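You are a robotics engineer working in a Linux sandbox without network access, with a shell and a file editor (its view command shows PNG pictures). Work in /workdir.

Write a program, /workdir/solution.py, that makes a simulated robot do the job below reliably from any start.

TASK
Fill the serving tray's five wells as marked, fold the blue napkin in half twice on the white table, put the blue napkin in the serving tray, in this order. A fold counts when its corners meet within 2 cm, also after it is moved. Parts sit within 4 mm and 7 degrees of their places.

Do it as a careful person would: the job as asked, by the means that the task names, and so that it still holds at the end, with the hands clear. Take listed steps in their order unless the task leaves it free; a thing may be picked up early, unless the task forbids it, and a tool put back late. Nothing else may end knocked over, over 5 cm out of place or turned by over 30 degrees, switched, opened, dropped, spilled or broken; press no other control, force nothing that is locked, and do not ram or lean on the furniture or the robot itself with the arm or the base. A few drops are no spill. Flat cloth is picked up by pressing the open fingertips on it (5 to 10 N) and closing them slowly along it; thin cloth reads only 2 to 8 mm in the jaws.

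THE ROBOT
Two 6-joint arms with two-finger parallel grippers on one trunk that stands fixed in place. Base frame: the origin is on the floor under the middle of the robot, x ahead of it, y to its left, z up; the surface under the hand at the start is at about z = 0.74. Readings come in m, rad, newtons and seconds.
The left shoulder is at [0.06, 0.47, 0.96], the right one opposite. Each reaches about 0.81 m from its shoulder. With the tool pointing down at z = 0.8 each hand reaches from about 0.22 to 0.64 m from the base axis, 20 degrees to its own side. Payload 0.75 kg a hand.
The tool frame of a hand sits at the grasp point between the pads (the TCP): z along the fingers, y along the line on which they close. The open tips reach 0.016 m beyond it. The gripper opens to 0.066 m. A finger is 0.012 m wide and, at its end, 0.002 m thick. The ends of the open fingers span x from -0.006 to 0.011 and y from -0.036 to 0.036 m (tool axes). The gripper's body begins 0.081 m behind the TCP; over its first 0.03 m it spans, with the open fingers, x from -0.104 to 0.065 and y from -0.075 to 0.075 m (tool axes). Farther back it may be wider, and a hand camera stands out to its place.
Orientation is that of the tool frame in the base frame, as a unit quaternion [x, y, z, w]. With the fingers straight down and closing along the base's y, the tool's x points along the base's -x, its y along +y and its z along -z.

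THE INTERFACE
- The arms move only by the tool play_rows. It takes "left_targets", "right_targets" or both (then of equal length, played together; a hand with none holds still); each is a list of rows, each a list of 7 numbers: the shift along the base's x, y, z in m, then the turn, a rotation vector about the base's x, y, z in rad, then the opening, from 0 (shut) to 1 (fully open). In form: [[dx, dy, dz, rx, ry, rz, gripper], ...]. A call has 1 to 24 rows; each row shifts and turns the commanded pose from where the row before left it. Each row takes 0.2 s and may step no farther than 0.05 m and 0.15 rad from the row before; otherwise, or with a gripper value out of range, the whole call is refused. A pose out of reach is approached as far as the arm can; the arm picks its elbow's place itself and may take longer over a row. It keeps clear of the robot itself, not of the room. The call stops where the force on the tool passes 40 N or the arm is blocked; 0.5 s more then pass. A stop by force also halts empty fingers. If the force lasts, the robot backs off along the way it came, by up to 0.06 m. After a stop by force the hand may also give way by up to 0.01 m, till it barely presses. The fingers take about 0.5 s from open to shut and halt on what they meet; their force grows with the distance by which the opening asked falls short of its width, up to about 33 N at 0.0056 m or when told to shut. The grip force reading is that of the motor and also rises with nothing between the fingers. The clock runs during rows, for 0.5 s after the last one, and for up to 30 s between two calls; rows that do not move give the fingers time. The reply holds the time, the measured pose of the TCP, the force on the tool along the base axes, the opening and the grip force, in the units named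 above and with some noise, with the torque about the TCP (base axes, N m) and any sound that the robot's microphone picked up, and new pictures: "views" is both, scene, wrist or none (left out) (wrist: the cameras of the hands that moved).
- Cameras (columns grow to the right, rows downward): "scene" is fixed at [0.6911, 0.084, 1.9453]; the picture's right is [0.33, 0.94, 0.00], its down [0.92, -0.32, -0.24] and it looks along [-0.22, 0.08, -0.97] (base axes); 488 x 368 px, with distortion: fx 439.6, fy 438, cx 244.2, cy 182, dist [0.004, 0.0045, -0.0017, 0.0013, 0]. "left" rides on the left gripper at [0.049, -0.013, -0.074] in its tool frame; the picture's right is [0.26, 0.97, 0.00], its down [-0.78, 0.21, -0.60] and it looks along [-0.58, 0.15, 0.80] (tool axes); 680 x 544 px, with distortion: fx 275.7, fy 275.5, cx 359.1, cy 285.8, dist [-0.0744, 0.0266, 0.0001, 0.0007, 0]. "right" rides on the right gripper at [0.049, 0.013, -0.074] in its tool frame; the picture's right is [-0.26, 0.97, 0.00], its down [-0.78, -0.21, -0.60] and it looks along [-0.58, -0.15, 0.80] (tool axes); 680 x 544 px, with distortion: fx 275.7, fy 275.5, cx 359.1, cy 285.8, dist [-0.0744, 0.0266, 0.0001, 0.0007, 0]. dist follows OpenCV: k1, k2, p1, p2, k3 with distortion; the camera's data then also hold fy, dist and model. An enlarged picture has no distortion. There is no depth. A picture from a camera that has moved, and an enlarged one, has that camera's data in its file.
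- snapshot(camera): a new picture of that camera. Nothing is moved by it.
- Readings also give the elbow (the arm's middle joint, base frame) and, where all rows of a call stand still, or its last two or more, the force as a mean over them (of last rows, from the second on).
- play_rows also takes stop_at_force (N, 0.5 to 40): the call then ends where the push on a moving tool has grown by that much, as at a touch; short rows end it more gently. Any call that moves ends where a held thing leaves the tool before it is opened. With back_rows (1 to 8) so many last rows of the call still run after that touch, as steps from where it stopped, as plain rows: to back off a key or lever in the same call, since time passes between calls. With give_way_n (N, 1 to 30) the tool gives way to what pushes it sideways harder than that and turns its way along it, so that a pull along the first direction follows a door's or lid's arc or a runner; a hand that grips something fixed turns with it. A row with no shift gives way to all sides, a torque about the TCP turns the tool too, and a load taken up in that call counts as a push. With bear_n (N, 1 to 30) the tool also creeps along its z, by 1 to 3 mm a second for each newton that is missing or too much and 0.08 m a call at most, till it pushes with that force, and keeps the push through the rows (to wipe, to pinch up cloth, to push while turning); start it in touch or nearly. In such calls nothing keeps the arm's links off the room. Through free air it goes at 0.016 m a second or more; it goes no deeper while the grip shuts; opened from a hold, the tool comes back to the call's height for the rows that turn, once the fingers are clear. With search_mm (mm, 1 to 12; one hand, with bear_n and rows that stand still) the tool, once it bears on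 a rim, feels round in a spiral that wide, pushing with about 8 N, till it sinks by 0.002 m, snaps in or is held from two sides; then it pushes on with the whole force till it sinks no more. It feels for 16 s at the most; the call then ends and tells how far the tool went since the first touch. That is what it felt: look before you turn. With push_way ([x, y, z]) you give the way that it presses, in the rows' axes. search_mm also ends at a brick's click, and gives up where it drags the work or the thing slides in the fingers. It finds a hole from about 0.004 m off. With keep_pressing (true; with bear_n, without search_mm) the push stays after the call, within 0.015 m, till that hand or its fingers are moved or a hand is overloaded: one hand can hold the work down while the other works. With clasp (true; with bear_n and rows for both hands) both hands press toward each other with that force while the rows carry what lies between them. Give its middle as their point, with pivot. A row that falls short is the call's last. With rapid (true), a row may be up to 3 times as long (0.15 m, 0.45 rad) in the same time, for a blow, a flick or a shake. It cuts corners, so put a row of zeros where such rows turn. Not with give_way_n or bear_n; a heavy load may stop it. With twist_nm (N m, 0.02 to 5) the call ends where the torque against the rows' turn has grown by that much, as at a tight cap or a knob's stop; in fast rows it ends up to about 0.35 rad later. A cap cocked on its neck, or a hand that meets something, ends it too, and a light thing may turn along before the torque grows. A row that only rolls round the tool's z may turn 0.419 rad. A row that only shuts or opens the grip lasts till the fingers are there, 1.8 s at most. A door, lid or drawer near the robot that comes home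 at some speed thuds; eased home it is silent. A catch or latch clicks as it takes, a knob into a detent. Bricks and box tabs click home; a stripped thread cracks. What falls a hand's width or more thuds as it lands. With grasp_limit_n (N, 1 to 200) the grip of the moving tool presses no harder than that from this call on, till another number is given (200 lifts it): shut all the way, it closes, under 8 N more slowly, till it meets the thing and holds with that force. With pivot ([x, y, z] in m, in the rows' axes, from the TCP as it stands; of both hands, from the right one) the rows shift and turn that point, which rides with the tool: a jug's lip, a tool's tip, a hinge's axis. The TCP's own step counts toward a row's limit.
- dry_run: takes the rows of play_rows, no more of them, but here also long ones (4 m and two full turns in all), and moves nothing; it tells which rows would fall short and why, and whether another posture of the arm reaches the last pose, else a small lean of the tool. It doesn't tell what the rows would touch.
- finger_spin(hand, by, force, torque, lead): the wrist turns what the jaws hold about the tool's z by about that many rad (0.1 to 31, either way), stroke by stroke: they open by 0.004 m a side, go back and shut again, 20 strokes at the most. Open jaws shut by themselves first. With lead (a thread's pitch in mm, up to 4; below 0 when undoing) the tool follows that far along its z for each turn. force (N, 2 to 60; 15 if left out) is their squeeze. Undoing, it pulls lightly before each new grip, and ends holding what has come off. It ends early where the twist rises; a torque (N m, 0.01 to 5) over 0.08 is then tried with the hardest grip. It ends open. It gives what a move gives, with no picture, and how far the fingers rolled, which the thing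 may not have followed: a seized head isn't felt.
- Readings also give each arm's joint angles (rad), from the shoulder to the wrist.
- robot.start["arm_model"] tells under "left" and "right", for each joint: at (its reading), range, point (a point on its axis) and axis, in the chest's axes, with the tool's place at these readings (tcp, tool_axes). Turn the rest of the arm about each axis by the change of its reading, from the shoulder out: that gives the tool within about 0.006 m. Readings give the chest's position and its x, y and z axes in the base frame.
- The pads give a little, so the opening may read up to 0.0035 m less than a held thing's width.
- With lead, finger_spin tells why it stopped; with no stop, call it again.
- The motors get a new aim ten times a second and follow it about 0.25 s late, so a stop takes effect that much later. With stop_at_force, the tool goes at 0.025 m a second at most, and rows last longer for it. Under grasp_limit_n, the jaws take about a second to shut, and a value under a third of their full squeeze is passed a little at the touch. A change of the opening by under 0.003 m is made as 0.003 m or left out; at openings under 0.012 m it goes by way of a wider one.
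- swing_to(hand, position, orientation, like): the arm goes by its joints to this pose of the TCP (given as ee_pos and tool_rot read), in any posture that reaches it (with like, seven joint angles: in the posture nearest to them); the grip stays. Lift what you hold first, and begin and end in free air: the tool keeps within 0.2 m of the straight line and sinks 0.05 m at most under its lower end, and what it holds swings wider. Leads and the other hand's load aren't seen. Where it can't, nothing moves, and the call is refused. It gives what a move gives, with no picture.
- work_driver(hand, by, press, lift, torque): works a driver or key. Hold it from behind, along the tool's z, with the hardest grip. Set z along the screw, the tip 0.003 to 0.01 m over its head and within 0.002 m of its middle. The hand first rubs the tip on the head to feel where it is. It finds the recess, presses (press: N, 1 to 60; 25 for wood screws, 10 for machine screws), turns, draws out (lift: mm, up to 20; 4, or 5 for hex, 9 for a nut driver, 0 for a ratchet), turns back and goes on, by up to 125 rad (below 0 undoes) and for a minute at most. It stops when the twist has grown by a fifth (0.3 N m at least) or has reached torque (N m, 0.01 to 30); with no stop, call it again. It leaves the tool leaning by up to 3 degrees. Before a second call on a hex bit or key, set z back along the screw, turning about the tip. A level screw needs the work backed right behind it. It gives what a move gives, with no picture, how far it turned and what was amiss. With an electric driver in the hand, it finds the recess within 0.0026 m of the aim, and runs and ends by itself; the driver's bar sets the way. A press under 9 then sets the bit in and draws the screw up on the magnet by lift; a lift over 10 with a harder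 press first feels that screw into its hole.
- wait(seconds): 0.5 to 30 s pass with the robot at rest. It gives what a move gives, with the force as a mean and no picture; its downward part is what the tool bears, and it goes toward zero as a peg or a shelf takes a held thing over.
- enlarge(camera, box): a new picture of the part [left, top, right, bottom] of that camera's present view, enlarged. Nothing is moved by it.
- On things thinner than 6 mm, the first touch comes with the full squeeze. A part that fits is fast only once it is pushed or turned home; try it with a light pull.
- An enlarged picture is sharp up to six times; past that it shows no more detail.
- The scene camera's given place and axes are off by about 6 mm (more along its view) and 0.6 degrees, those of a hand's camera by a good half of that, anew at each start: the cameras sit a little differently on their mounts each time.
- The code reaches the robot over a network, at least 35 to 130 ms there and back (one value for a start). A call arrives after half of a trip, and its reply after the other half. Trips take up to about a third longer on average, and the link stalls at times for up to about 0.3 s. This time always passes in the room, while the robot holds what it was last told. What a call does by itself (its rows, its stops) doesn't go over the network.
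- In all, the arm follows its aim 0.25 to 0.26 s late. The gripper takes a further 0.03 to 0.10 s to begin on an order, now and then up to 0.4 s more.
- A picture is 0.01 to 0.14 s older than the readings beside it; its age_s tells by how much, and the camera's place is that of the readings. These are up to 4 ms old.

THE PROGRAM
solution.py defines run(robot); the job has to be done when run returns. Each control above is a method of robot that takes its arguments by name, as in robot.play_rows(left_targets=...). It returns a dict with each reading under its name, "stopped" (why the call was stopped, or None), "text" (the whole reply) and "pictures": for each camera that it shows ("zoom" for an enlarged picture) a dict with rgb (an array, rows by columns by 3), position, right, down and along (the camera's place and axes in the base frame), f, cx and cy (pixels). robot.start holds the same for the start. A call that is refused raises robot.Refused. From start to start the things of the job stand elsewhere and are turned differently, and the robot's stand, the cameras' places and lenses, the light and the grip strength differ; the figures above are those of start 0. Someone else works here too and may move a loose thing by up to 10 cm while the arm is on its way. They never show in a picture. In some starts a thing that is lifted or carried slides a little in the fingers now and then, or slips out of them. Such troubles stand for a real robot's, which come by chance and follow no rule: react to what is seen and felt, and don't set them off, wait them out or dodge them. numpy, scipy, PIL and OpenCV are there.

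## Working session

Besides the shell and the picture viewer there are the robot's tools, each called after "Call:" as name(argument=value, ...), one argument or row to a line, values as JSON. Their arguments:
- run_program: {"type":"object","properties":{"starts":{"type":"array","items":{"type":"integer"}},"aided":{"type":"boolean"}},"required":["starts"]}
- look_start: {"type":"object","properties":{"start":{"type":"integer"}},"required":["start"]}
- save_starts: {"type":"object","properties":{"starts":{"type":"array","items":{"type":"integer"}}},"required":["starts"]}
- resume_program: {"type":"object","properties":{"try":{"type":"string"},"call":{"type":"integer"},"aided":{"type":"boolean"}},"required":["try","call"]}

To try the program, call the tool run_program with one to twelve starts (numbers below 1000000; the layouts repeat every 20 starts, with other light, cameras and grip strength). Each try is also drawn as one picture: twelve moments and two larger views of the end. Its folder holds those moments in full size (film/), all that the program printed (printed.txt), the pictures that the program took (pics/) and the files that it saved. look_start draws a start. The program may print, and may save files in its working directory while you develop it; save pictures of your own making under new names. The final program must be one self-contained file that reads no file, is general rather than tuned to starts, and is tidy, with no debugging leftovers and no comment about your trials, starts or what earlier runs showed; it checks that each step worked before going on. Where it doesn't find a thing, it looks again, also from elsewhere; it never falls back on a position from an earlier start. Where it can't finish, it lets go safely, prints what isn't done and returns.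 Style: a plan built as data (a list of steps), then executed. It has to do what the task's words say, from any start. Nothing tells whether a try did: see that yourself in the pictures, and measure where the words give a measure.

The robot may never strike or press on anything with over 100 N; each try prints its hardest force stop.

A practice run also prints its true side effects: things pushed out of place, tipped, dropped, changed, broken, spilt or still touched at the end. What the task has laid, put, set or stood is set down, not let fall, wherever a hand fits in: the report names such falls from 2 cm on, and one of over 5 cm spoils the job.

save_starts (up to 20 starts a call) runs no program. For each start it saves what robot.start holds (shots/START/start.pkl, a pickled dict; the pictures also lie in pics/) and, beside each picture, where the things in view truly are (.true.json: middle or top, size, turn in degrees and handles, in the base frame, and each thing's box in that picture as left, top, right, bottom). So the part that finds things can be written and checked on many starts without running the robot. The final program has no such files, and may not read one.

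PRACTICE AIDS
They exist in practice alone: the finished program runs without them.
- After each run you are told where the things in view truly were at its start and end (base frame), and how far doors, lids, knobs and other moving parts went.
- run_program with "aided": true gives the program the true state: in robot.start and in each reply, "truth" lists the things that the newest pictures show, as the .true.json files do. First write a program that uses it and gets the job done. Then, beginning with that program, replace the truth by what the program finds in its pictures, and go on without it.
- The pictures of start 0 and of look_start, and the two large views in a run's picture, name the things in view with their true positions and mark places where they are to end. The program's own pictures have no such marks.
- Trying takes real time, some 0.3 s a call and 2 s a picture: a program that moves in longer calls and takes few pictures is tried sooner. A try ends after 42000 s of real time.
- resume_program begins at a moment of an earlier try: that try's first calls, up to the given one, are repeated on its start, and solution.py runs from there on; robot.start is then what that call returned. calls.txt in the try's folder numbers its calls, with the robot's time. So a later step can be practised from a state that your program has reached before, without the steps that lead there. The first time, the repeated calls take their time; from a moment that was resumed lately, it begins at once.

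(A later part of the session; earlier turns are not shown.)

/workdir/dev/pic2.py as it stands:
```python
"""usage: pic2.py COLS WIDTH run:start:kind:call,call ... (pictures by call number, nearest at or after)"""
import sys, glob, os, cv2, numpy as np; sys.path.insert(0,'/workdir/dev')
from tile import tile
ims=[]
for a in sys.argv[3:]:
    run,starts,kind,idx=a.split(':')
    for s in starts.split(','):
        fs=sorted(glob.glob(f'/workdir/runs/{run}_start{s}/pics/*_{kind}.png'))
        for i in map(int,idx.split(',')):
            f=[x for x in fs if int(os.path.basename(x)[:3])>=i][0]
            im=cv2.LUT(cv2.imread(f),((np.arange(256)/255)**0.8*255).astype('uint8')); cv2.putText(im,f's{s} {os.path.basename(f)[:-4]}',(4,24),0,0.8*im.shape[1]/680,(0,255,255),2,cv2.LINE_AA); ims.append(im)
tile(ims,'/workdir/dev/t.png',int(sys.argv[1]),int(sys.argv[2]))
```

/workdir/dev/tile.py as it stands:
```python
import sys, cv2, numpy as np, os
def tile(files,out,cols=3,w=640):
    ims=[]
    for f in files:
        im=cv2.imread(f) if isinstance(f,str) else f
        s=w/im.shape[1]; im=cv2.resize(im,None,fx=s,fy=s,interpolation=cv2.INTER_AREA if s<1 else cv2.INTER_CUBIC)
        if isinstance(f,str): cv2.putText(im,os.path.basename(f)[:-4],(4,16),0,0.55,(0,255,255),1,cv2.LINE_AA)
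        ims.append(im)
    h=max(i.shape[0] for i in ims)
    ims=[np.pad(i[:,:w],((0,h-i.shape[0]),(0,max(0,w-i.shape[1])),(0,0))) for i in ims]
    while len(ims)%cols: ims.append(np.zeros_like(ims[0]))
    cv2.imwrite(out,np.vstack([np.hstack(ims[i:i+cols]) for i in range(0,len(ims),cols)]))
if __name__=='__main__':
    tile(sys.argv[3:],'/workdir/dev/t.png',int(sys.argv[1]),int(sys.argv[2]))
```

```bash
cd /workdir && for s in 1 11 15 19; do echo "== $s"; grep -E 'SPREAD|TROUBLE|CRASH|KIND|AT |closed|stack' runs/032_start$s/log.txt | cut -c1-260; done
```

```text
== 1
    closed left [ 0.8 -1.4  2.9] WIDTH 1.6
    closed right [2.1 2.4 1. ] WIDTH 2.2
    NAPKIN closed [[350, 128, 741], [299, -231, 741], [616, -284, 741], [666, 76, 741]] 0.756 0.93 d03 d12 d01 d23 d02 d13 320 321 363 363 490 478
SPREAD fold1 372 [[2, 369, 1], [-1, 3, 1], [1, -3, 2], [-7, 365, 2]] at [527, -291] top 0.763 0.53
AT open tip off [-1, 1, -2] corners from goal [[157, 42, 1], [152, -324, 1], [154, -330, 2], [148, 38, 2]] top 0.761 w 55.2
AT slid tip off [-1, -1, 0] corners from goal [[45, 30, 5], [41, -334, 1], [43, -341, 2], [38, 25, 6]] top 0.765 w 55.2
AT round tip off [1, 1, 0] corners from goal [[47, 29, 8], [41, -334, 1], [43, -341, 2], [39, 24, 9]] top 0.759 w 55.2
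AT shut tip off [0, 0, 3] corners from goal [[44, 27, 21], [41, -334, 1], [43, -340, 2], [36, 21, 21]] top 0.767 w 2.0
AT seen tip off [-44, -27, 6] corners from goal [[0, 1, 21], [-1, -361, 1], [1, -366, 2], [-8, -5, 21]] top 0.767 w 2.0
    closed right [0.1 9.7 4.5] WIDTH 2.4
    NAPKIN closed [[523, 83, 761], [519, -264, 741], [521, -269, 742], [515, 77, 761]] 0.766 0.49 d03 d12 d01 d23 d02 d13 10 5 348 347 353 342
SPREAD lifted 365 [[15, 359, 56], [-1, 3, 1], [1, -3, 2], [7, 355, 56]] at [512, -284] top 0.802 0.49
AT drawn tip off [-46, 218, 186] corners from goal [[1, 245, 202], [-3, 6, 1], [-1, 0, 2], [-6, 237, 204]] top 0.946 w 1.8
AT low tip off [-45, 70, 68] corners from goal [[-1, 98, 83], [-3, 5, 1], [-1, -1, 2], [-9, 93, 84]] top 0.828 w 1.8
AT laid tip off [-44, 39, 8] corners from goal [[0, 61, 28], [-3, 5, 1], [-1, -1, 2], [-9, 51, 33]] top 0.775 w 1.8
SPREAD right off 66 [[0, 57, 28], [-1, 3, 1], [1, -3, 1], [-8, 47, 34]] at [542, -75] top 0.775 0.26
SPREAD left off 9 [[4, -3, 3], [-2, 3, 1], [2, -3, 2], [-5, -5, 3]] at [543, -72] top 0.774 0.27
KIND 0.04
SPREAD before low 9 [[4, -3, 3], [-2, 3, 1], [2, -3, 2], [-4, -5, 3]] at [543, -72] top 0.774 0.27
    stack [447, -1] [191, 187]
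    closed left [2.  9.  5.6] WIDTH 2.6
    NAPKIN closed [[560, -60, 742], [552, -56, 741], [556, -60, 742], [550, -63, 743]] 0.771 0.24 d03 d12 d01 d23 d02 d13 10 6 9 7 4 8
SPREAD up 10 [[6, -2, 2], [-1, 3, 1], [1, -3, 2], [-4, -6, 3]] at [540, -38] top 0.829 0.21
SPREAD down 11 [[7, -3, 2], [-1, 3, 1], [1, -3, 2], [-4, -6, 3]] at [537, -24] top 0.775 0.25
SPREAD after low 11 [[7, 0, 2], [-1, 2, 1], [1, -2, 2], [-4, -4, 3]] at [537, -24] top 0.767 0.26
SPREAD before high 11 [[7, 0, 2], [-1, 2, 1], [1, -2, 2], [-4, -4, 3]] at [537, -24] top 0.767 0.26
    stack [441, 48] [190, 184]
    closed left [ 3.4 11.3  5.9] WIDTH 4.0
    NAPKIN closed [[547, -8, 742], [540, -10, 741], [543, -14, 742], [537, -13, 743]] 0.771 0.24 d03 d12 d01 d23 d02 d13 11 5 7 6 7 5
SPREAD up 30 [[11, 0, 58], [1, 10, 37], [-1, -10, 32], [9, -3, 58]] at [493, 37] top 0.975 0.08
SPREAD down 85 [[77, 5, 1], [-7, 18, 1], [7, -18, 1], [68, 5, 1]] at [483, -71] top 0.778 0.24
SPREAD after high 87 [[80, 5, 1], [-6, 18, 1], [6, -18, 1], [70, 5, 1]] at [482, -71] top 0.772 0.26
== 11
    closed left [ 1.1 -2.8 -1.4] WIDTH 1.8
    closed right [-2.4 -2.7 -2.2] WIDTH 2.0
    NAPKIN closed [[280, 162, 741], [324, -199, 741], [644, -167, 741], [601, 194, 741]] 0.755 0.93 d03 d12 d01 d23 d02 d13 323 322 364 364 491 481
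SPREAD fold1 366 [[4, 364, 1], [1, 2, 1], [-1, -2, 2], [-8, 359, 2]] at [525, -263] top 0.763 0.52
AT open tip off [1, 1, 0] corners from goal [[156, 45, 1], [151, -317, 1], [150, -321, 2], [143, 41, 2]] top 0.763 w 54.8
AT slid tip off [-1, -1, 0] corners from goal [[57, 25, 3], [42, -333, 1], [42, -336, 2], [45, 22, 6]] top 0.761 w 54.8
AT round tip off [-1, 0, 0] corners from goal [[57, 25, 5], [42, -333, 1], [42, -336, 2], [45, 21, 10]] top 0.758 w 54.8
AT shut tip off [0, 0, 3] corners from goal [[56, 24, 13], [42, -333, 1], [42, -336, 2], [44, 19, 18]] top 0.762 w 1.8
AT seen tip off [-50, -27, 6] corners from goal [[5, -1, 13], [2, -359, 1], [2, -362, 2], [-7, -7, 18]] top 0.762 w 1.8
    closed right [-2.  12.2  1.4] WIDTH 0.0
    NAPKIN closed [[525, 84, 750], [498, -269, 741], [497, -272, 741], [512, 78, 753]] 0.76 0.5 d03 d12 d01 d23 d02 d13 15 3 354 351 357 347
SPREAD lifted 360 [[24, 354, 51], [0, 2, 1], [0, -2, 1], [12, 346, 57]] at [503, -255] top 0.8 0.5
TROUBLE a corner was not caught
== 15
    closed left [-0.3  1.4  1.3] WIDTH 2.2
    closed right [-2.2 -0.1  1.1] WIDTH 2.2
    NAPKIN closed [[331, 172, 741], [325, -192, 741], [648, -203, 741], [652, 161, 741]] 0.756 0.92 d03 d12 d01 d23 d02 d13 321 323 364 364 491 481
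SPREAD fold1 371 [[0, 369, 1], [0, 3, 1], [0, -3, 1], [-10, 362, 2]] at [543, -290] top 0.756 0.51
AT open tip off [0, -1, -1] corners from goal [[154, 42, 1], [153, -325, 1], [153, -331, 1], [144, 36, 2]] top 0.763 w 55.4
AT slid tip off [-3, -3, -1] corners from goal [[46, 29, 4], [42, -335, 1], [42, -341, 1], [36, 22, 5]] top 0.764 w 55.4
AT round tip off [-1, 2, 0] corners from goal [[47, 28, 8], [42, -335, 1], [42, -341, 1], [38, 22, 9]] top 0.758 w 55.4
AT shut tip off [-2, 1, 0] corners from goal [[43, 27, 17], [44, -334, 1], [43, -340, 1], [35, 20, 19]] top 0.764 w 2.0
AT seen tip off [-45, -26, 6] corners from goal [[-1, 0, 17], [1, -361, 1], [0, -367, 1], [-9, -6, 19]] top 0.764 w 2.0
    closed right [-2.6 11.9  3.8] WIDTH 0.0
    NAPKIN closed [[524, 77, 758], [512, -271, 741], [511, -275, 741], [515, 71, 758]] 0.763 0.5 d03 d12 d01 d23 d02 d13 11 4 349 346 353 342
SPREAD lifted 362 [[19, 356, 53], [1, 2, 1], [-1, -2, 1], [10, 349, 56]] at [523, -279] top 0.8 0.5
TROUBLE a corner was not caught
== 19
    closed left [-0.1  2.6  2. ] WIDTH 2.3
    closed right [1.5 1.1 0.8] WIDTH 3.5
    NAPKIN closed [[367, 137, 741], [355, -226, 741], [674, -248, 741], [688, 115, 741]] 0.758 0.93 d03 d12 d01 d23 d02 d13 322 320 363 363 492 477
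SPREAD fold1 371 [[2, 368, 1], [1, 3, 1], [-1, -3, 1], [-11, 361, 2]] at [521, -290] top 0.758 0.51
AT open tip off [1, 0, 0] corners from goal [[156, 43, 1], [153, -321, 1], [152, -327, 1], [143, 37, 2]] top 0.763 w 54.6
AT slid tip off [0, 0, 0] corners from goal [[60, 24, 3], [42, -333, 1], [40, -340, 1], [47, 19, 4]] top 0.762 w 54.6
AT round tip off [-1, 0, -1] corners from goal [[59, 24, 2], [42, -333, 1], [40, -340, 1], [47, 19, 6]] top 0.757 w 54.6
AT shut tip off [0, 0, 1] corners from goal [[60, 24, 5], [42, -333, 1], [40, -340, 1], [48, 18, 12]] top 0.761 w 2.0
AT seen tip off [-55, -23, 6] corners from goal [[4, 4, 5], [2, -354, 1], [1, -361, 1], [-7, -3, 12]] top 0.761 w 2.0
    closed right [ 0.9 10.6  5.3] WIDTH 2.7
    NAPKIN closed [[537, 77, 746], [503, -272, 741], [500, -276, 741], [524, 72, 746]] 0.76 0.5 d03 d12 d01 d23 d02 d13 14 5 351 349 355 345
SPREAD lifted 364 [[28, 358, 38], [1, 3, 1], [-1, -3, 1], [14, 353, 40]] at [492, -282] top 0.797 0.49
AT drawn tip off [-63, 228, 184] corners from goal [[-20, 278, 176], [2, 3, 1], [1, -1, 1], [-20, 257, 187]] top 0.937 w 2.0
AT low tip off [-57, 74, 63] corners from goal [[-17, 121, 60], [2, 3, 1], [0, -2, 1], [-14, 101, 64]] top 0.817 w 2.0
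AT laid tip off [-55, 38, 10] corners from goal [[-28, 74, 45], [1, 1, 1], [0, -4, 1], [-11, 45, 32]] top 0.785 w 2.0
SPREAD right off 92 [[-29, 74, 45], [1, 3, 1], [-1, -3, 1], [-13, 45, 32]] at [528, -101] top 0.785 0.26
SPREAD left off 14 [[2, 1, 3], [1, 3, 1], [-1, -3, 1], [-11, -5, 3]] at [529, -101] top 0.765 0.26
KIND wide
SPREAD before low 14 [[2, 0, 3], [1, 2, 1], [-1, -2, 1], [-11, -4, 3]] at [529, -101] top 0.765 0.26
    stack [447, -13] [186, 184]
    closed left [-1.9  1.   5.3] WIDTH 8.2
    NAPKIN closed [[537, -85, 741], [534, -83, 741], [532, -88, 741], [524, -91, 742]] 0.771 0.23 d03 d12 d01 d23 d02 d13 14 5 4 9 6 13
SPREAD up 14 [[2, 3, 2], [1, 3, 1], [-1, -3, 1], [-9, -6, 2]] at [523, -60] top 0.828 0.19
SPREAD down 16 [[4, 3, 1], [1, 3, 1], [-1, -3, 1], [-9, -6, 2]] at [520, -44] top 0.776 0.23
SPREAD after low 16 [[5, 2, 1], [1, 3, 1], [-1, -3, 1], [-8, -7, 2]] at [521, -37] top 0.772 0.25
SPREAD before high 16 [[5, 2, 1], [1, 3, 1], [-1, -3, 1], [-8, -7, 2]] at [521, -37] top 0.772 0.25
    stack [436, 49] [181, 185]
    closed left [-3.2  2.7  5.1] WIDTH 3.5
    NAPKIN closed [[530, -6, 741], [524, -15, 741], [522, -21, 741], [518, -25, 742]] 0.779 0.21 d03 d12 d01 d23 d02 d13 22 6 11 6 17 12
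SPREAD up 60 [[28, -1, 97], [-10, 8, 52], [10, -8, 72], [6, -19, 79]] at [452, -18] top 0.984 0.11
SPREAD down 59 [[47, 9, 1], [-9, -10, 1], [9, 10, 1], [9, -12, 1]] at [468, -76] top 0.791 0.2
SPREAD after high 59 [[46, 11, 1], [-8, -10, 1], [8, 10, 1], [10, -13, 1]] at [470, -75] top 0.782 0.22
```

```bash
cd /workdir && python3 dev/pic2.py 5 400 032:3,1:left:14,19,21,22,24 && cat dev/optb.py | head -80
```

```text
def pan(tip, way, lean, opening):
    return dustpan(None, tip, way, np.radians(lean), opening)

def first_fold(body, v):
    """hangs the napkin by the middles of its side edges and lays it down doubled; the left hand ends with its lower finger under it"""
    L, R = body.left, body.right
    park(body, (L, R), 0.8); c = look(body, "start"); w = Weave(c); map_truth(c)
    pts = {L: apply(w.frame, w.at(0, HALF_SIDE - v["inset"])), R: apply(w.frame, w.at(0, 0.018 - HALF_SIDE))}
    across = heading(pts[R] - pts[L]); spots = {}
    for a, yaw in ((L, across), (R, across + np.pi)):
        t = tip_at(pts[a], pointing_down(yaw, np.radians(v["beta"]) * (a is L))); spots[a] = a.leaning(t, t[:3, 1], 0.012)
    if not pinch(body, c, {a: Grip(t, 0.047) for a, t in spots.items()}, 4): raise Trouble("FAILED pinch 1")
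    origin = flat((pts[L] + pts[R]) / 2, across - np.pi / 2); half = np.linalg.norm(pts[L] - pts[R]) / 2
    end = flat(np.add((v["x"], v["y"] - half), (L.shift + R.shift)[:2] / 2), np.pi)
    length, roll, extra = 0.1575, np.radians(15), 0.03
    rel = {a: inverse(origin) @ t for a, t in spots.items()}
    def at(frame): return {a: a.leaning(frame @ rel[a], None, spare=0.012) for a in spots}
    def back(d, h, r=0.0): return end @ pose([-d, 0, h], turn([0, r, 0]))
    run = 1.18 * length + extra; high = length + 0.02
    top = raised(pose(origin[:3, 3] + [-0.02, 0, 0], origin), high); start = back(run, high, roll / 2)
    poses = [at(f) for f in [between(origin, top, 0.5), top] + [between(top, start, k / 4) for k in range(1, 5)]]
    body.move({a: [p[a] for p in poses] for a in spots}, step=0.025, rest=2); nap("hanging")
    frames = [start]
    for f in (back((run + extra) / 2, length / 2 + 0.017, roll * 0.75), back(extra, 0.014, roll), back(0, 0.004, roll)): frames += straight(frames[-1], f, 0.018)
    first = np.radians(v["first"]); frames = frames[1:]; tips = np.array([apply(at(f)[L], TIP) for f in frames]); cross = v["cross"]
    last = L.reading_for(pan(tips[-1], first, 44, 0), -1); wrist = L.angles_for(last, -1)[3:]
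    errors = apply(L.aim, TIP) - apply(at(start)[L], TIP), apply(last, TIP) - tips[-1]
    tips = tips + np.linspace(*errors, len(tips)); rights = [R.reading_for(at(f)[R]) for f in frames]
    note("wrist", np.degrees(L.angles), "->", np.degrees(wrist))
    here = [apply(L.aim, TIP)] * (10 - cross)
    way = L.wrist_way(L.angles_for(L.aim), [wrist[0], 0.2, wrist[2]], here + list(tips[:cross]))
    body.play({L: way + way[-1:], R: [R.aim] * len(here) + rights[:cross]}, views="wrist"); note("wrist", np.degrees(L.angles))
    tip = apply(way[-1], TIP); angles = L.angles_for(way[-1], 1)
    over = L.wrist_way(angles, [wrist[0], -0.2, wrist[2]], [tip] * 2)[-1]
    body.swing(L, over, -1); note("wrist", np.degrees(L.angles), 1e3 * (apply(L.reading, TIP) - tip)); nap("swung")
    way = L.wrist_way(L.angles_for(over, -1), wrist, tips[cross:])
    body.play({L: way + way[-1:], R: rights[cross:]}, views="both"); note("wrist", np.degrees(L.angles)); nap("laid")
    if L.angles[4] > 0: raise Trouble("wrist did not bend over")
    R.aim = R.reading; L.aim = L.reading
    def release():
        body.move({R: at(back(0, 0.012, roll))[R]}, step=0.02, rest=1); R.aim = R.reading; body.grip({R: 0.02})
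        body.move({R: [at(f)[R] for f in (back(-0.022, 0.018, roll / 2), back(-0.03, 0.05), back(-0.02, 0.1))] + [pose([0.30, -0.40, 0.98], pointing_down(0.8))]}, step=0.025)
    if v["pin"] != "hold": release()
    return c, w, release

def slide(body, v, release):
    L, R = body.left, body.right; w, lean, first = v["opening"], v["lean"], np.radians(v["first"])
    c = look(body, "fold1", TABLE_Z + 0.0035, table_points((0.26, -0.36), (0.6, 0.14))); frame, sides = c.box(); across, inward = frame[:3, 0], -frame[:3, 1]; axes = np.array([across, inward, UP]); spread("fold1", inward)
    start = rear_tip(L); state("laid", L, start, axes)
    side = border(c.outline, frame[:3, 3] + 0.045 * across, -inward, 0.02); far = ((c.outline[(c.outline - side) @ inward < 0.05] - side) @ across).max()
    goal = side + (far - v["from"]) * across + v["depth"] * inward; note("side", 1e3 * side, "goal from start", 1e3 * axes @ (goal - start))
    if v["pin"] == "press":
        spot = side + 0.19 * inward + 0.0 * across; t = tip_at(spot, pointing_down(np.pi / 2 + heading(across))); t = R.leaning(t, t[:3, 1], 0.012)
        body.move({R: [R.leaning(raised(t, 0.08)), raised(t, 0.016)]}, {R: 0.05}); R.aim = R.reading
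        body.grip({R: 0.05}, rows=8, bear_n=3, push_way=DOWN, keep_pressing=True)
    ahead = level(first); low = start * [1, 1, 0] + UP * (TABLE_Z + 0.006) + v["advance"] * ahead
    widths = np.linspace(0.0, w, 6)[1:]
    tools = [pan(start + (low - start) * x / w, first, 44 + (lean - 44) * (x / w) ** 2, x) for x in widths]
    body.play({L: [L.reading_for(t) for t in tools + tools[-1:]]}, {L: [0.0] + list(np.maximum(widths, 0.013))}, views="wrist"); state("open", L, low, axes); L.aim = L.reading
    body.grip({L: w}, rows=6, bear_n=2, push_way=DOWN, views="wrist"); state("down", L, low, axes)
    here = rear_tip(L); floor = here[2]; plough = heading(across) - np.radians(v["plough"])
    def low(p): return p * [1, 1, 0] + UP * (floor + v["rise"])
    turned = here + 0.3 * (goal - here) + 0.7 * inward * ((goal - here) @ inward) * 0.5
    glide(body, L, [pan(low(here + s * (turned - here)), first + s * (plough - first), lean, w) for s in np.linspace(0, 1, 6)[1:]], v["slide"]); state("turned", L, turned, axes)
    glide(body, L, [pan(low(turned + s * (goal - turned)), plough, lean, w) for s in (0.5, 1)], v["slide"]); state("slid", L, goal, axes)
    if v["grip"] != v["plough"]:
        more = np.radians(v["plough"] - v["grip"])
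        glide(body, L, [pan(low(goal), plough + s * more, lean, w) for s in np.linspace(0, 1, 1 + abs(v["grip"] - v["plough"]) // 4)[1:]], 0.01); plough += more; state("round", L, goal, axes)
    L.aim = L.reading
    spot = rear_tip(L); widths = list(np.linspace(w, 0.013, 5)[1:]) + [0.0] * 3; shares = [0.3, 0.55, 0.8, 1, 1, 1, 1]
    tools = [pan(spot + UP * max(0.002, floor + 0.009 - spot[2]) * s, plough, lean + s * (47 - lean), x) for s, x in zip(shares, widths)]
    body.play({L: [L.reading_for(t) @ pose([0.001 * (i % 2), 0, 0]) for i, t in enumerate(tools)]}, {L: widths}, views="wrist"); state("shut", L, spot, axes)
    if v["pin"] == "hold": release()
    if v["pin"] == "press": body.move({R: [R.leaning(raised(R.tool, 0.09)), pose([0.30, -0.40, 0.98], pointing_down(0.8))]})
    return c, Hold(L, rear_tip(L) * [1, 1, 0] + UP * TABLE_Z, across, inward, np.radians(v["grip"]))

def flip(body, hold, v):
    L = body.left; spot, across, along = hold.spot, hold.across, hold.inward; before = seen_corners(); spread("shut", along)
    offset = before[[0, 3]].mean(0) - spot; e, d = offset @ across, -offset @ along; note("corner across, depth", 1e3 * e, 1e3 * d)
    def at(s, h, flip): return L.leaning(hold.at(spot + along * s + UP * h, flip, along), spare=0.012)
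```

```bash
cd /workdir && python3 dev/pic2.py 5 400 032:3,1:left:14,19,21,22,24
```

```text
(no output)
```

View /workdir/dev/t.png

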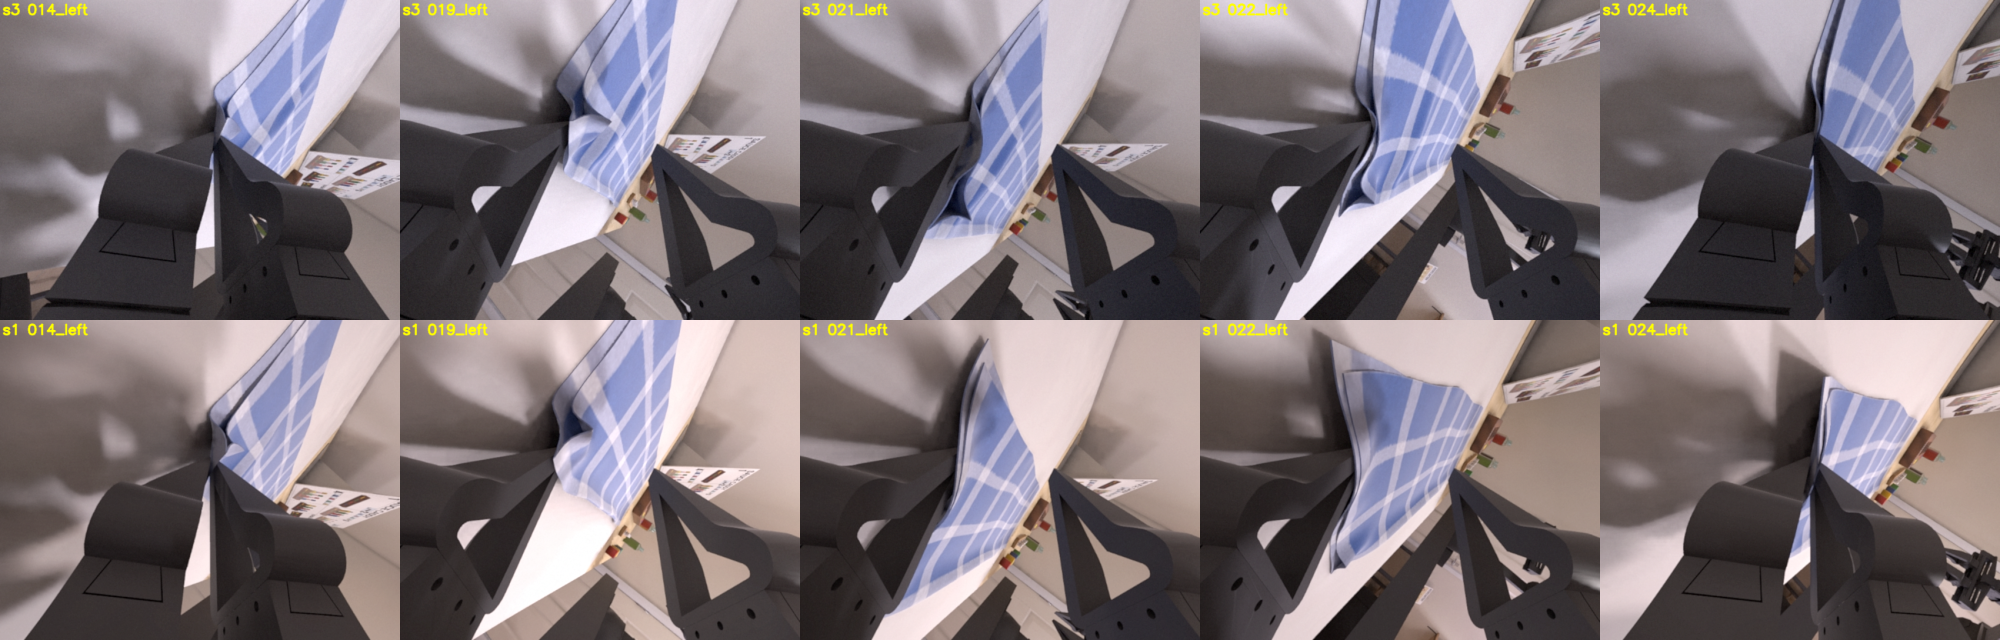

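```bash
cd /workdir && for d in runs/025_start*; do echo "== $d"; grep -E 'VARIANT|AT (laid|open|down|turned|slid|round|shut)' $d/log.txt | cut -c1-330; done | head -120
```

```text
== runs/025_start1
VARIANT {'inset': 0.024, 'beta': 0, 'x': 0.364, 'y': 0.045, 'first': -42, 'cross': 0, 'pin': 'none', 'opening': 0.055, 'lean': 57, 'from': 0.045, 'depth': 0.021, 'advance': 0.004, 'plough': 50, 'grip': 62, 'rise': 0.001, 'slide': 0.008, 'flip_x': 0.47, 'flip_y': 0.148, 'aside': 0.003, 'extra': -0.009, 'follow': 1.0, 'ear_opening
AT laid tip off [0. 0. 0.] corners [[158, -40, 1], [159, 325, 1], [159, 330, 1], [149, -34, 2]] top 0.771 w 1.6
AT open tip off [ 2.6 -1.3  3. ] corners [[152, -41, 1], [153, 324, 1], [154, 329, 1], [144, -35, 2]] top 0.77 w 54.6
AT down tip off [ 1.3 -2.2 -4.1] corners [[154, -40, 1], [154, 325, 1], [155, 330, 1], [145, -35, 2]] top 0.766 w 54.2
AT turned tip off [-22.7  14.1   1.3] corners [[144, -44, 1], [144, 322, 1], [145, 327, 1], [136, -38, 2]] top 0.767 w 54.0
AT slid tip off [2.6 5.6 3.3] corners [[44, -28, 3], [43, 336, 1], [44, 341, 1], [36, -22, 4]] top 0.761 w 54.0
AT round tip off [5.6 1.6 3.4] corners [[42, -24, 3], [40, 340, 1], [41, 345, 1], [34, -18, 4]] top 0.757 w 54.0
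AT shut tip off [ 13.6 -10.6   3.6] corners [[29, -14, 7], [28, 346, 1], [28, 353, 1], [22, -9, 8]] top 0.758 w 1.8
AT laid tip off [ 7.6  6.4 36.2] corners [[18, -11, 58], [25, 11, 1], [26, 17, 1], [12, -4, 54]] top 0.798 w 1.8
== runs/025_start10
VARIANT {'inset': 0.03, 'beta': 15, 'x': 0.364, 'y': 0.045, 'first': -42, 'cross': 0, 'pin': 'hold', 'opening': 0.055, 'lean': 57, 'from': 0.045, 'depth': 0.025, 'advance': 0.004, 'plough': 50, 'grip': 74, 'rise': 0.005, 'slide': 0.008, 'flip_x': 0.47, 'flip_y': 0.148, 'aside': 0.003, 'extra': -0.009, 'follow': 1.0, 'ear_opening
AT laid tip off [0. 0. 0.] corners [[163, -31, 1], [144, 334, 1], [147, 336, 2], [154, -31, 2]] top 0.77 w 2.0
AT open tip off [ 3.1 -1.3  0.5] corners [[157, -31, 1], [137, 334, 1], [140, 336, 2], [147, -30, 2]] top 0.769 w 55.4
AT down tip off [ 2.6 -1.2 -2.5] corners [[158, -31, 1], [138, 334, 1], [141, 336, 2], [147, -30, 2]] top 0.77 w 54.7
AT turned tip off [-10.4   1.3   0.7] corners [[135, -26, 1], [115, 339, 1], [117, 341, 2], [125, -25, 2]] top 0.77 w 54.7
AT slid tip off [-15.2   5.7   3.1] corners [[62, -26, 2], [40, 338, 1], [43, 340, 2], [52, -26, 3]] top 0.77 w 55.4
AT round tip off [-9.6  3.1  3.8] corners [[56, -24, 3], [34, 341, 1], [37, 343, 2], [47, -22, 5]] top 0.77 w 55.4
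AT shut tip off [ 4.8 -1.7  4. ] corners [[48, -28, 7], [33, 336, 1], [36, 338, 2], [39, -24, 12]] top 0.77 w 2.0
AT laid tip off [ 4.9  2.4 15. ] corners [[40, -31, 34], [37, 23, 1], [40, 26, 2], [33, 0, 47]] top 0.787 w 2.0
== runs/025_start11
VARIANT {'inset': 0.024, 'beta': 0, 'x': 0.364, 'y': 0.045, 'first': -42, 'cross': 0, 'pin': 'none', 'opening': 0.055, 'lean': 57, 'from': 0.045, 'depth': 0.021, 'advance': 0.012, 'plough': 50, 'grip': 74, 'rise': 0.001, 'slide': 0.008, 'flip_x': 0.47, 'flip_y': 0.148, 'aside': 0.003, 'extra': -0.009, 'follow': 1.0, 'ear_opening
AT laid tip off [0. 0. 0.] corners [[154, -42, 1], [151, 318, 1], [154, 321, 2], [141, -38, 2]] top 0.769 w 2.0
AT open tip off [ 1.  -4.2  0.1] corners [[145, -46, 1], [141, 314, 1], [144, 317, 2], [133, -42, 2]] top 0.77 w 54.6
AT down tip off [ 1.1 -4.1 -3.1] corners [[145, -46, 1], [141, 314, 1], [144, 317, 2], [133, -42, 2]] top 0.767 w 54.1
AT turned tip off [-19.7  13.7   0.2] corners [[138, -43, 1], [131, 315, 1], [134, 318, 2], [126, -39, 2]] top 0.771 w 53.9
AT slid tip off [-18.7  14.6   1.7] corners [[69, -35, 2], [61, 323, 1], [64, 326, 2], [58, -31, 3]] top 0.763 w 54.1
AT round tip off [-11.3   7.7   1.1] corners [[61, -28, 2], [54, 330, 1], [56, 333, 2], [52, -24, 3]] top 0.756 w 54.1
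AT shut tip off [ 6.6 -6.   4. ] corners [[53, -26, 4], [48, 333, 1], [50, 337, 2], [44, -20, 7]] top 0.758 w 2.0
AT laid tip off [ 4.6 -1.  14.5] corners [[47, -3, 43], [46, 13, 1], [48, 17, 2], [36, 6, 36]] top 0.783 w 2.0
== runs/025_start12
VARIANT {'inset': 0.03, 'beta': 0, 'x': 0.364, 'y': 0.045, 'first': -42, 'cross': 6, 'pin': 'none', 'opening': 0.055, 'lean': 57, 'from': 0.045, 'depth': 0.025, 'advance': 0.004, 'plough': 50, 'grip': 74, 'rise': 0.001, 'slide': 0.008, 'flip_x': 0.47, 'flip_y': 0.148, 'aside': 0.003, 'extra': -0.009, 'follow': 1.0, 'ear_opening'
AT laid tip off [0. 0. 0.] corners [[157, -43, 1], [158, 319, 1], [157, 322, 1], [140, -40, 2]] top 0.764 w 1.7
AT open tip off [ 1.5 -3.5 -2.1] corners [[155, -42, 1], [153, 319, 1], [152, 322, 1], [139, -39, 2]] top 0.766 w 55.2
AT down tip off [ 1.4 -3.4 -4.1] corners [[155, -42, 1], [153, 319, 1], [152, 322, 1], [139, -39, 2]] top 0.765 w 54.7
AT turned tip off [-18.2  10.9   0.6] corners [[141, -44, 1], [140, 318, 1], [139, 321, 1], [125, -41, 2]] top 0.771 w 54.7
AT slid tip off [-18.8  14.4   1.7] corners [[69, -41, 1], [66, 319, 1], [65, 322, 1], [54, -38, 2]] top 0.768 w 54.7
AT round tip off [-12.    7.9   1.6] corners [[64, -35, 1], [59, 326, 1], [58, 329, 1], [49, -31, 4]] top 0.759 w 54.7
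AT shut tip off [ 6.9 -5.6  3.4] corners [[54, -32, 5], [52, 330, 1], [51, 333, 1], [41, -27, 12]] top 0.764 w 2.1
AT laid tip off [ 2.4  0.4 10.4] corners [[51, -7, 50], [47, 23, 1], [46, 26, 1], [36, 2, 46]] top 0.79 w 2.0
== runs/025_start15
VARIANT {'inset': 0.024, 'beta': 0, 'x': 0.364, 'y': 0.045, 'first': -42, 'cross': 6, 'pin': 'hold', 'opening': 0.055, 'lean': 57, 'from': 0.045, 'depth': 0.021, 'advance': 0.004, 'plough': 50, 'grip': 74, 'rise': 0.005, 'slide': 0.008, 'flip_x': 0.47, 'flip_y': 0.148, 'aside': 0.003, 'extra': -0.009, 'follow': 1.0, 'ear_opening
AT laid tip off [0. 0. 0.] corners [[157, -26, 1], [139, 334, 1], [141, 338, 2], [143, -23, 2]] top 0.77 w 1.7
AT open tip off [ 1.4 -0.8  1.2] corners [[154, -26, 1], [134, 335, 1], [136, 338, 2], [141, -23, 2]] top 0.77 w 55.2
AT down tip off [ 1.5 -0.7 -1.1] corners [[154, -26, 1], [134, 335, 1], [135, 338, 2], [141, -23, 2]] top 0.77 w 54.6
AT turned tip off [-8.1 -0.8  1.5] corners [[130, -19, 1], [110, 341, 1], [110, 346, 2], [117, -16, 2]] top 0.77 w 55.2
AT slid tip off [-16.9   7.2   4.8] corners [[64, -23, 2], [42, 338, 1], [44, 342, 2], [52, -19, 3]] top 0.77 w 54.9
AT round tip off [-12.9   3.7   4.4] corners [[61, -19, 1], [38, 341, 1], [40, 345, 2], [49, -16, 4]] top 0.77 w 54.9
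AT shut tip off [ 5.5 -5.   4.4] corners [[53, -19, 5], [35, 342, 1], [38, 348, 2], [43, -13, 9]] top 0.77 w 2.0
AT laid tip off [ 5.4  3.1 18.5] corners [[43, -14, 44], [46, 3, 1], [49, 8, 2], [30, -9, 42]] top 0.786 w 2.0
== runs/025_start19
VARIANT {'inset': 0.03, 'beta': 15, 'x': 0.364, 'y': 0.045, 'first': -42, 'cross': 6, 'pin': 'none', 'opening': 0.055, 'lean': 57, 'from': 0.045, 'depth': 0.025, 'advance': 0.012, 'plough': 50, 'grip': 74, 'rise': 0.005, 'slide': 0.008, 'flip_x': 0.47, 'flip_y': 0.148, 'aside': 0.003, 'extra': -0.009, 'follow': 1.0, 'ear_opening
AT laid tip off [0. 0. 0.] corners [[162, -45, 1], [164, 313, 1], [163, 317, 1], [149, -41, 2]] top 0.762 w 2.0
AT open tip off [-0.1 -0.2  1.9] corners [[154, -53, 1], [155, 306, 1], [154, 311, 1], [141, -49, 2]] top 0.769 w 55.0
AT down tip off [-0.6 -0.6 -3.4] corners [[154, -53, 1], [155, 306, 1], [154, 310, 1], [141, -49, 2]] top 0.766 w 54.2
AT turned tip off [-21.1  10.9   0.7] corners [[142, -49, 1], [144, 310, 1], [143, 314, 1], [130, -45, 2]] top 0.768 w 54.6
AT slid tip off [-16.3  10.2   2.6] corners [[60, -39, 3], [62, 319, 1], [61, 324, 1], [49, -35, 4]] top 0.764 w 54.2
AT round tip off [-11.3   5.9   2.7] corners [[56, -34, 3], [57, 323, 1], [56, 328, 1], [45, -31, 4]] top 0.758 w 54.2
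AT shut tip off [ 6.  -3.2  3.5] corners [[47, -36, 8], [55, 318, 1], [54, 322, 1], [36, -30, 12]] top 0.762 w 2.0
AT laid tip off [ 3.4  2.8 15.2] corners [[44, -23, 48], [38, 30, 1], [37, 34, 1], [32, -9, 49]] top 0.789 w 2.0
== runs/025_start2
VARIANT {'inset': 0.03, 'beta': 0, 'x': 0.364, 'y': 0.045, 'first': -42, 'cross': 0, 'pin': 'hold', 'opening': 0.055, 'lean': 57, 'from': 0.045, 'depth': 0.025, 'advance': 0.004, 'plough': 50, 'grip': 62, 'rise': 0.001, 'slide': 0.008, 'flip_x': 0.47, 'flip_y': 0.148, 'aside': 0.003, 'extra': -0.009, 'follow': 1.0, 'ear_opening'
AT laid tip off [0. 0. 0.] corners [[152, -34, 1], [138, 331, 1], [137, 333, 1], [133, -34, 2]] top 0.779 w 1.8
AT open tip off [ 3.4 -2.1  2.4] corners [[144, -34, 1], [132, 332, 1], [131, 334, 1], [129, -33, 2]] top 0.777 w 54.9
AT down tip off [ 4.  -2.2 -2.4] corners [[143, -33, 1], [131, 332, 1], [130, 335, 1], [129, -32, 2]] top 0.775 w 54.2
AT turned tip off [-8.1  3.3  1.5] corners [[147, -16, 1], [108, 343, 1], [106, 347, 1], [132, -16, 2]] top 0.775 w 54.6
AT slid tip off [-14.4  12.    4.4] corners [[146, 18, 1], [35, 358, 1], [36, 370, 1], [130, 17, 2]] top 0.773 w 54.2
AT round tip off [-13.6  10.3   5.1] corners [[145, 20, 1], [34, 359, 1], [35, 373, 1], [130, 18, 2]] top 0.774 w 54.2
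AT shut tip off [ 9.7 -7.5 -1. ] corners [[136, 30, 1], [25, 370, 1], [25, 382, 1], [119, 27, 2]] top 0.764 w 1.8
== runs/025_start3
VARIANT {'inset': 0.024, 'beta': 0, 'x': 0.364, 'y': 0.045, 'first': -42, 'cross': 0, 'pin': 'none', 'opening': 0.055, 'lean': 57, 'from': 0.045, 'depth': 0.021, 'advance': 0.012, 'plough': 50, 'grip': 62, 'rise': 0.005, 'slide': 0.008, 'flip_x': 0.47, 'flip_y': 0.148, 'aside': 0.003, 'extra': -0.009, 'follow': 1.0, 'ear_opening
AT laid tip off [0. 0. 0.] corners [[150, -38, 1], [151, 323, 1], [151, 325, 2], [135, -36, 2]] top 0.766 w 1.6
AT open tip off [ 3.  -1.6  4.5] corners [[139, -45, 1], [139, 316, 1], [140, 318, 2], [125, -43, 2]] top 0.776 w 54.7
AT down tip off [ 2.4 -2.9 -2.7] corners [[140, -44, 1], [139, 318, 1], [140, 320, 2], [125, -42, 2]] top 0.774 w 54.3
AT turned tip off [-4.1  0.3  1.3] corners [[127, -27, 1], [114, 332, 1], [115, 335, 2], [113, -25, 2]] top 0.773 w 54.5
AT slid tip off [-9.7  4.3  3.5] corners [[66, -23, 1], [54, 335, 1], [55, 338, 2], [53, -21, 3]] top 0.762 w 54.5
AT round tip off [-9.3  3.5  3.8] corners [[67, -22, 1], [54, 336, 1], [55, 339, 2], [53, -20, 2]] top 0.759 w 54.5
AT shut tip off [ 7.2 -4.   3. ] corners [[57, -22, 4], [46, 339, 1], [48, 342, 2], [45, -19, 6]] top 0.761 w 2.1
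AT laid tip off [ 4.5  0.4 16.8] corners [[51, -15, 46], [47, 23, 1], [48, 26, 2], [39, 0, 46]] top 0.786 w 2.1
== runs/025_start5
VARIANT {'inset': 0.03, 'beta': 15, 'x': 0.364, 'y': 0.045, 'first': -42, 'cross': 6, 'pin': 'none', 'opening': 0.055, 'lean': 57, 'from': 0.045, 'depth': 0.025, 'advance': 0.004, 'plough': 50, 'grip': 62, 'rise': 0.005, 'slide': 0.008, 'flip_x': 0.47, 'flip_y': 0.148, 'aside': 0.003, 'extra': -0.009, 'follow': 1.0, 'ear_opening
AT laid tip off [0. 0. 0.] corners [[161, -41, 1], [159, 323, 1], [159, 326, 1], [145, -38, 2]] top 0.766 w 1.5
AT open tip off [ 1.4 -1.5  0.7] corners [[158, -43, 1], [155, 321, 1], [155, 325, 1], [143, -40, 2]] top 0.768 w 55.1
AT down tip off [ 1.  -2.  -3.2] corners [[158, -42, 1], [155, 322, 1], [155, 326, 1], [143, -39, 2]] top 0.767 w 54.7
AT turned tip off [-7.6  0.5  0.9] corners [[132, -34, 1], [129, 330, 1], [129, 334, 1], [118, -31, 2]] top 0.772 w 55.1
AT slid tip off [-13.7   9.    3. ] corners [[58, -37, 2], [56, 327, 1], [56, 331, 1], [45, -33, 4]] top 0.765 w 54.7
AT round tip off [-12.    5.7   3.1] corners [[58, -34, 2], [54, 330, 1], [54, 334, 1], [43, -30, 4]] top 0.761 w 54.7
AT shut tip off [ 9.1 -5.2  4. ] corners [[43, -36, 5], [49, 325, 1], [49, 330, 1], [32, -28, 8]] top 0.766 w 1.9
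AT laid tip off [ 2.7 -0.4 12.2] corners [[41, -12, 48], [36, 31, 1], [35, 35, 1], [27, -2, 44]] top 0.788 w 1.9
== runs/025_start7
VARIANT {'inset': 0.024, 'beta': 0, 'x': 0.364, 'y': 0.045, 'first': -42, 'cross': 6, 'pin': 'hold', 'opening': 0.055, 'lean': 57, 'from': 0.045, 'depth': 0.021, 'advance': 0.004, 'plough': 50, 'grip': 62, 'rise': 0.001, 'slide': 0.008, 'flip_x': 0.47, 'flip_y': 0.148, 'aside': 0.003, 'extra': -0.009, 'follow': 1.0, 'ear_opening
AT laid tip off [0. 0. 0.] corners [[161, -35, 1], [158, 330, 1], [157, 333, 2], [148, -30, 2]] top 0.769 w 1.6
AT open tip off [ 1.8 -3.5 -0.8] corners [[157, -31, 1], [154, 334, 1], [154, 337, 2], [145, -26, 2]] top 0.769 w 54.8
AT down tip off [ 2.2 -3.6 -3.9] corners [[156, -31, 1], [152, 335, 1], [153, 337, 2], [144, -26, 2]] top 0.769 w 54.4
AT turned tip off [-19.3   8.6   0.7] corners [[143, -33, 1], [138, 333, 1], [138, 336, 2], [130, -28, 2]] top 0.769 w 54.4
AT slid tip off [-19.4  13.4   2.3] corners [[64, -32, 2], [61, 332, 1], [61, 335, 2], [53, -27, 3]] top 0.769 w 54.4
AT round tip off [-16.6  10.9   2.4] corners [[63, -29, 2], [59, 336, 1], [58, 338, 2], [50, -25, 3]] top 0.769 w 54.4
AT shut tip off [13.5 -8.2  3. ] corners [[45, -26, 3], [47, 338, 1], [46, 342, 1], [34, -20, 7]] top 0.769 w 2.0
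AT laid tip off [ 3.6  2.2 15.5] corners [[44, -4, 44], [41, 13, 1], [40, 17, 3], [31, 10, 39]] top 0.784 w 2.0
== runs/025_start8
VARIANT {'inset': 0.03, 'beta': 0, 'x': 0.364, 'y': 0.045, 'first': -42, 'cross': 6, 'pin': 'none', 'opening': 0.055, 'lean': 57, 'from': 0.045, 'depth': 0.025, 'advance': 0.012, 'plough': 50, 'grip': 62, 'rise': 0.001, 'slide': 0.008, 'flip_x': 0.47, 'flip_y': 0.148, 'aside': 0.003, 'extra': -0.009, 'follow': 1.0, 'ear_opening'
AT laid tip off [0. 0. 0.] corners [[157, -43, 1], [157, 318, 1], [154, 322, 1], [135, -39, 2]] top 0.762 w 1.9
AT open tip off [-1.  -2.2  0. ] corners [[151, -49, 1], [149, 312, 1], [147, 316, 1], [130, -45, 2]] top 0.771 w 55.4
AT down tip off [-1.2 -2.5 -2.9] corners [[151, -49, 1], [149, 312, 1], [147, 316, 1], [130, -45, 2]] top 0.77 w 54.5
AT turned tip off [-22.8  14.2   0.6] corners [[143, -50, 1], [140, 311, 1], [138, 315, 1], [122, -46, 2]] top 0.773 w 54.3
AT slid tip off [3.2 0.3 2.7] corners [[46, -27, 2], [41, 333, 1], [39, 337, 1], [28, -23, 4]] top 0.761 w 54.8
AT round tip off [ 7.3 -4.2  2.5] corners [[43, -23, 3], [37, 337, 1], [35, 341, 1], [25, -20, 6]] top 0.76 w 54.8
AT shut tip off [ 9.6 -9.   2.4] corners [[33, -15, 5], [28, 345, 1], [27, 348, 1], [16, -11, 11]] top 0.759 w 1.9
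AT laid tip off [ 6.6  9.1 38.5] corners [[25, -16, 59], [25, 7, 1], [25, 9, 1], [9, -9, 54]] top 0.799 w 1.9
== runs/025_start9
VARIANT {'inset': 0.024, 'beta': 0, 'x': 0.364, 'y': 0.045, 'first': -42, 'cross': 0, 'pin': 'none', 'opening': 0.055, 'lean': 57, 'from': 0.045, 'depth': 0.021, 'advance': 0.004, 'plough': 50, 'grip': 74, 'rise': 0.005, 'slide': 0.008, 'flip_x': 0.47, 'flip_y': 0.148, 'aside': 0.003, 'extra': -0.009, 'follow': 1.0, 'ear_opening
AT laid tip off [0. 0. 0.] corners [[155, -43, 1], [163, 321, 1], [161, 326, 1], [145, -36, 2]] top 0.773 w 1.9
AT open tip off [ 2.3 -1.   2.4] corners [[150, -44, 1], [157, 320, 1], [155, 325, 1], [140, -37, 2]] top 0.77 w 55.5
AT down tip off [ 1.2 -1.7 -3.7] corners [[151, -44, 1], [158, 320, 1], [156, 325, 1], [141, -37, 2]] top 0.766 w 54.9
AT turned tip off [-12.4   3.6   0.7] corners [[132, -34, 1], [139, 330, 1], [137, 335, 1], [123, -27, 2]] top 0.765 w 54.9
AT slid tip off [-12.1   6.9   2.4] corners [[57, -31, 2], [65, 333, 1], [63, 338, 1], [49, -24, 3]] top 0.76 w 55.2
AT round tip off [-7.7  3.5  2.7] corners [[54, -26, 2], [61, 337, 1], [59, 342, 1], [46, -20, 3]] top 0.755 w 55.2
AT shut tip off [ 3.4 -1.1  3.3] corners [[48, -27, 5], [57, 336, 1], [55, 341, 1], [41, -20, 8]] top 0.759 w 2.2
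AT laid tip off [ 3.5  1.6 13.4] corners [[44, -12, 49], [47, 25, 1], [45, 31, 1], [34, 4, 46]] top 0.789 w 1.9
```

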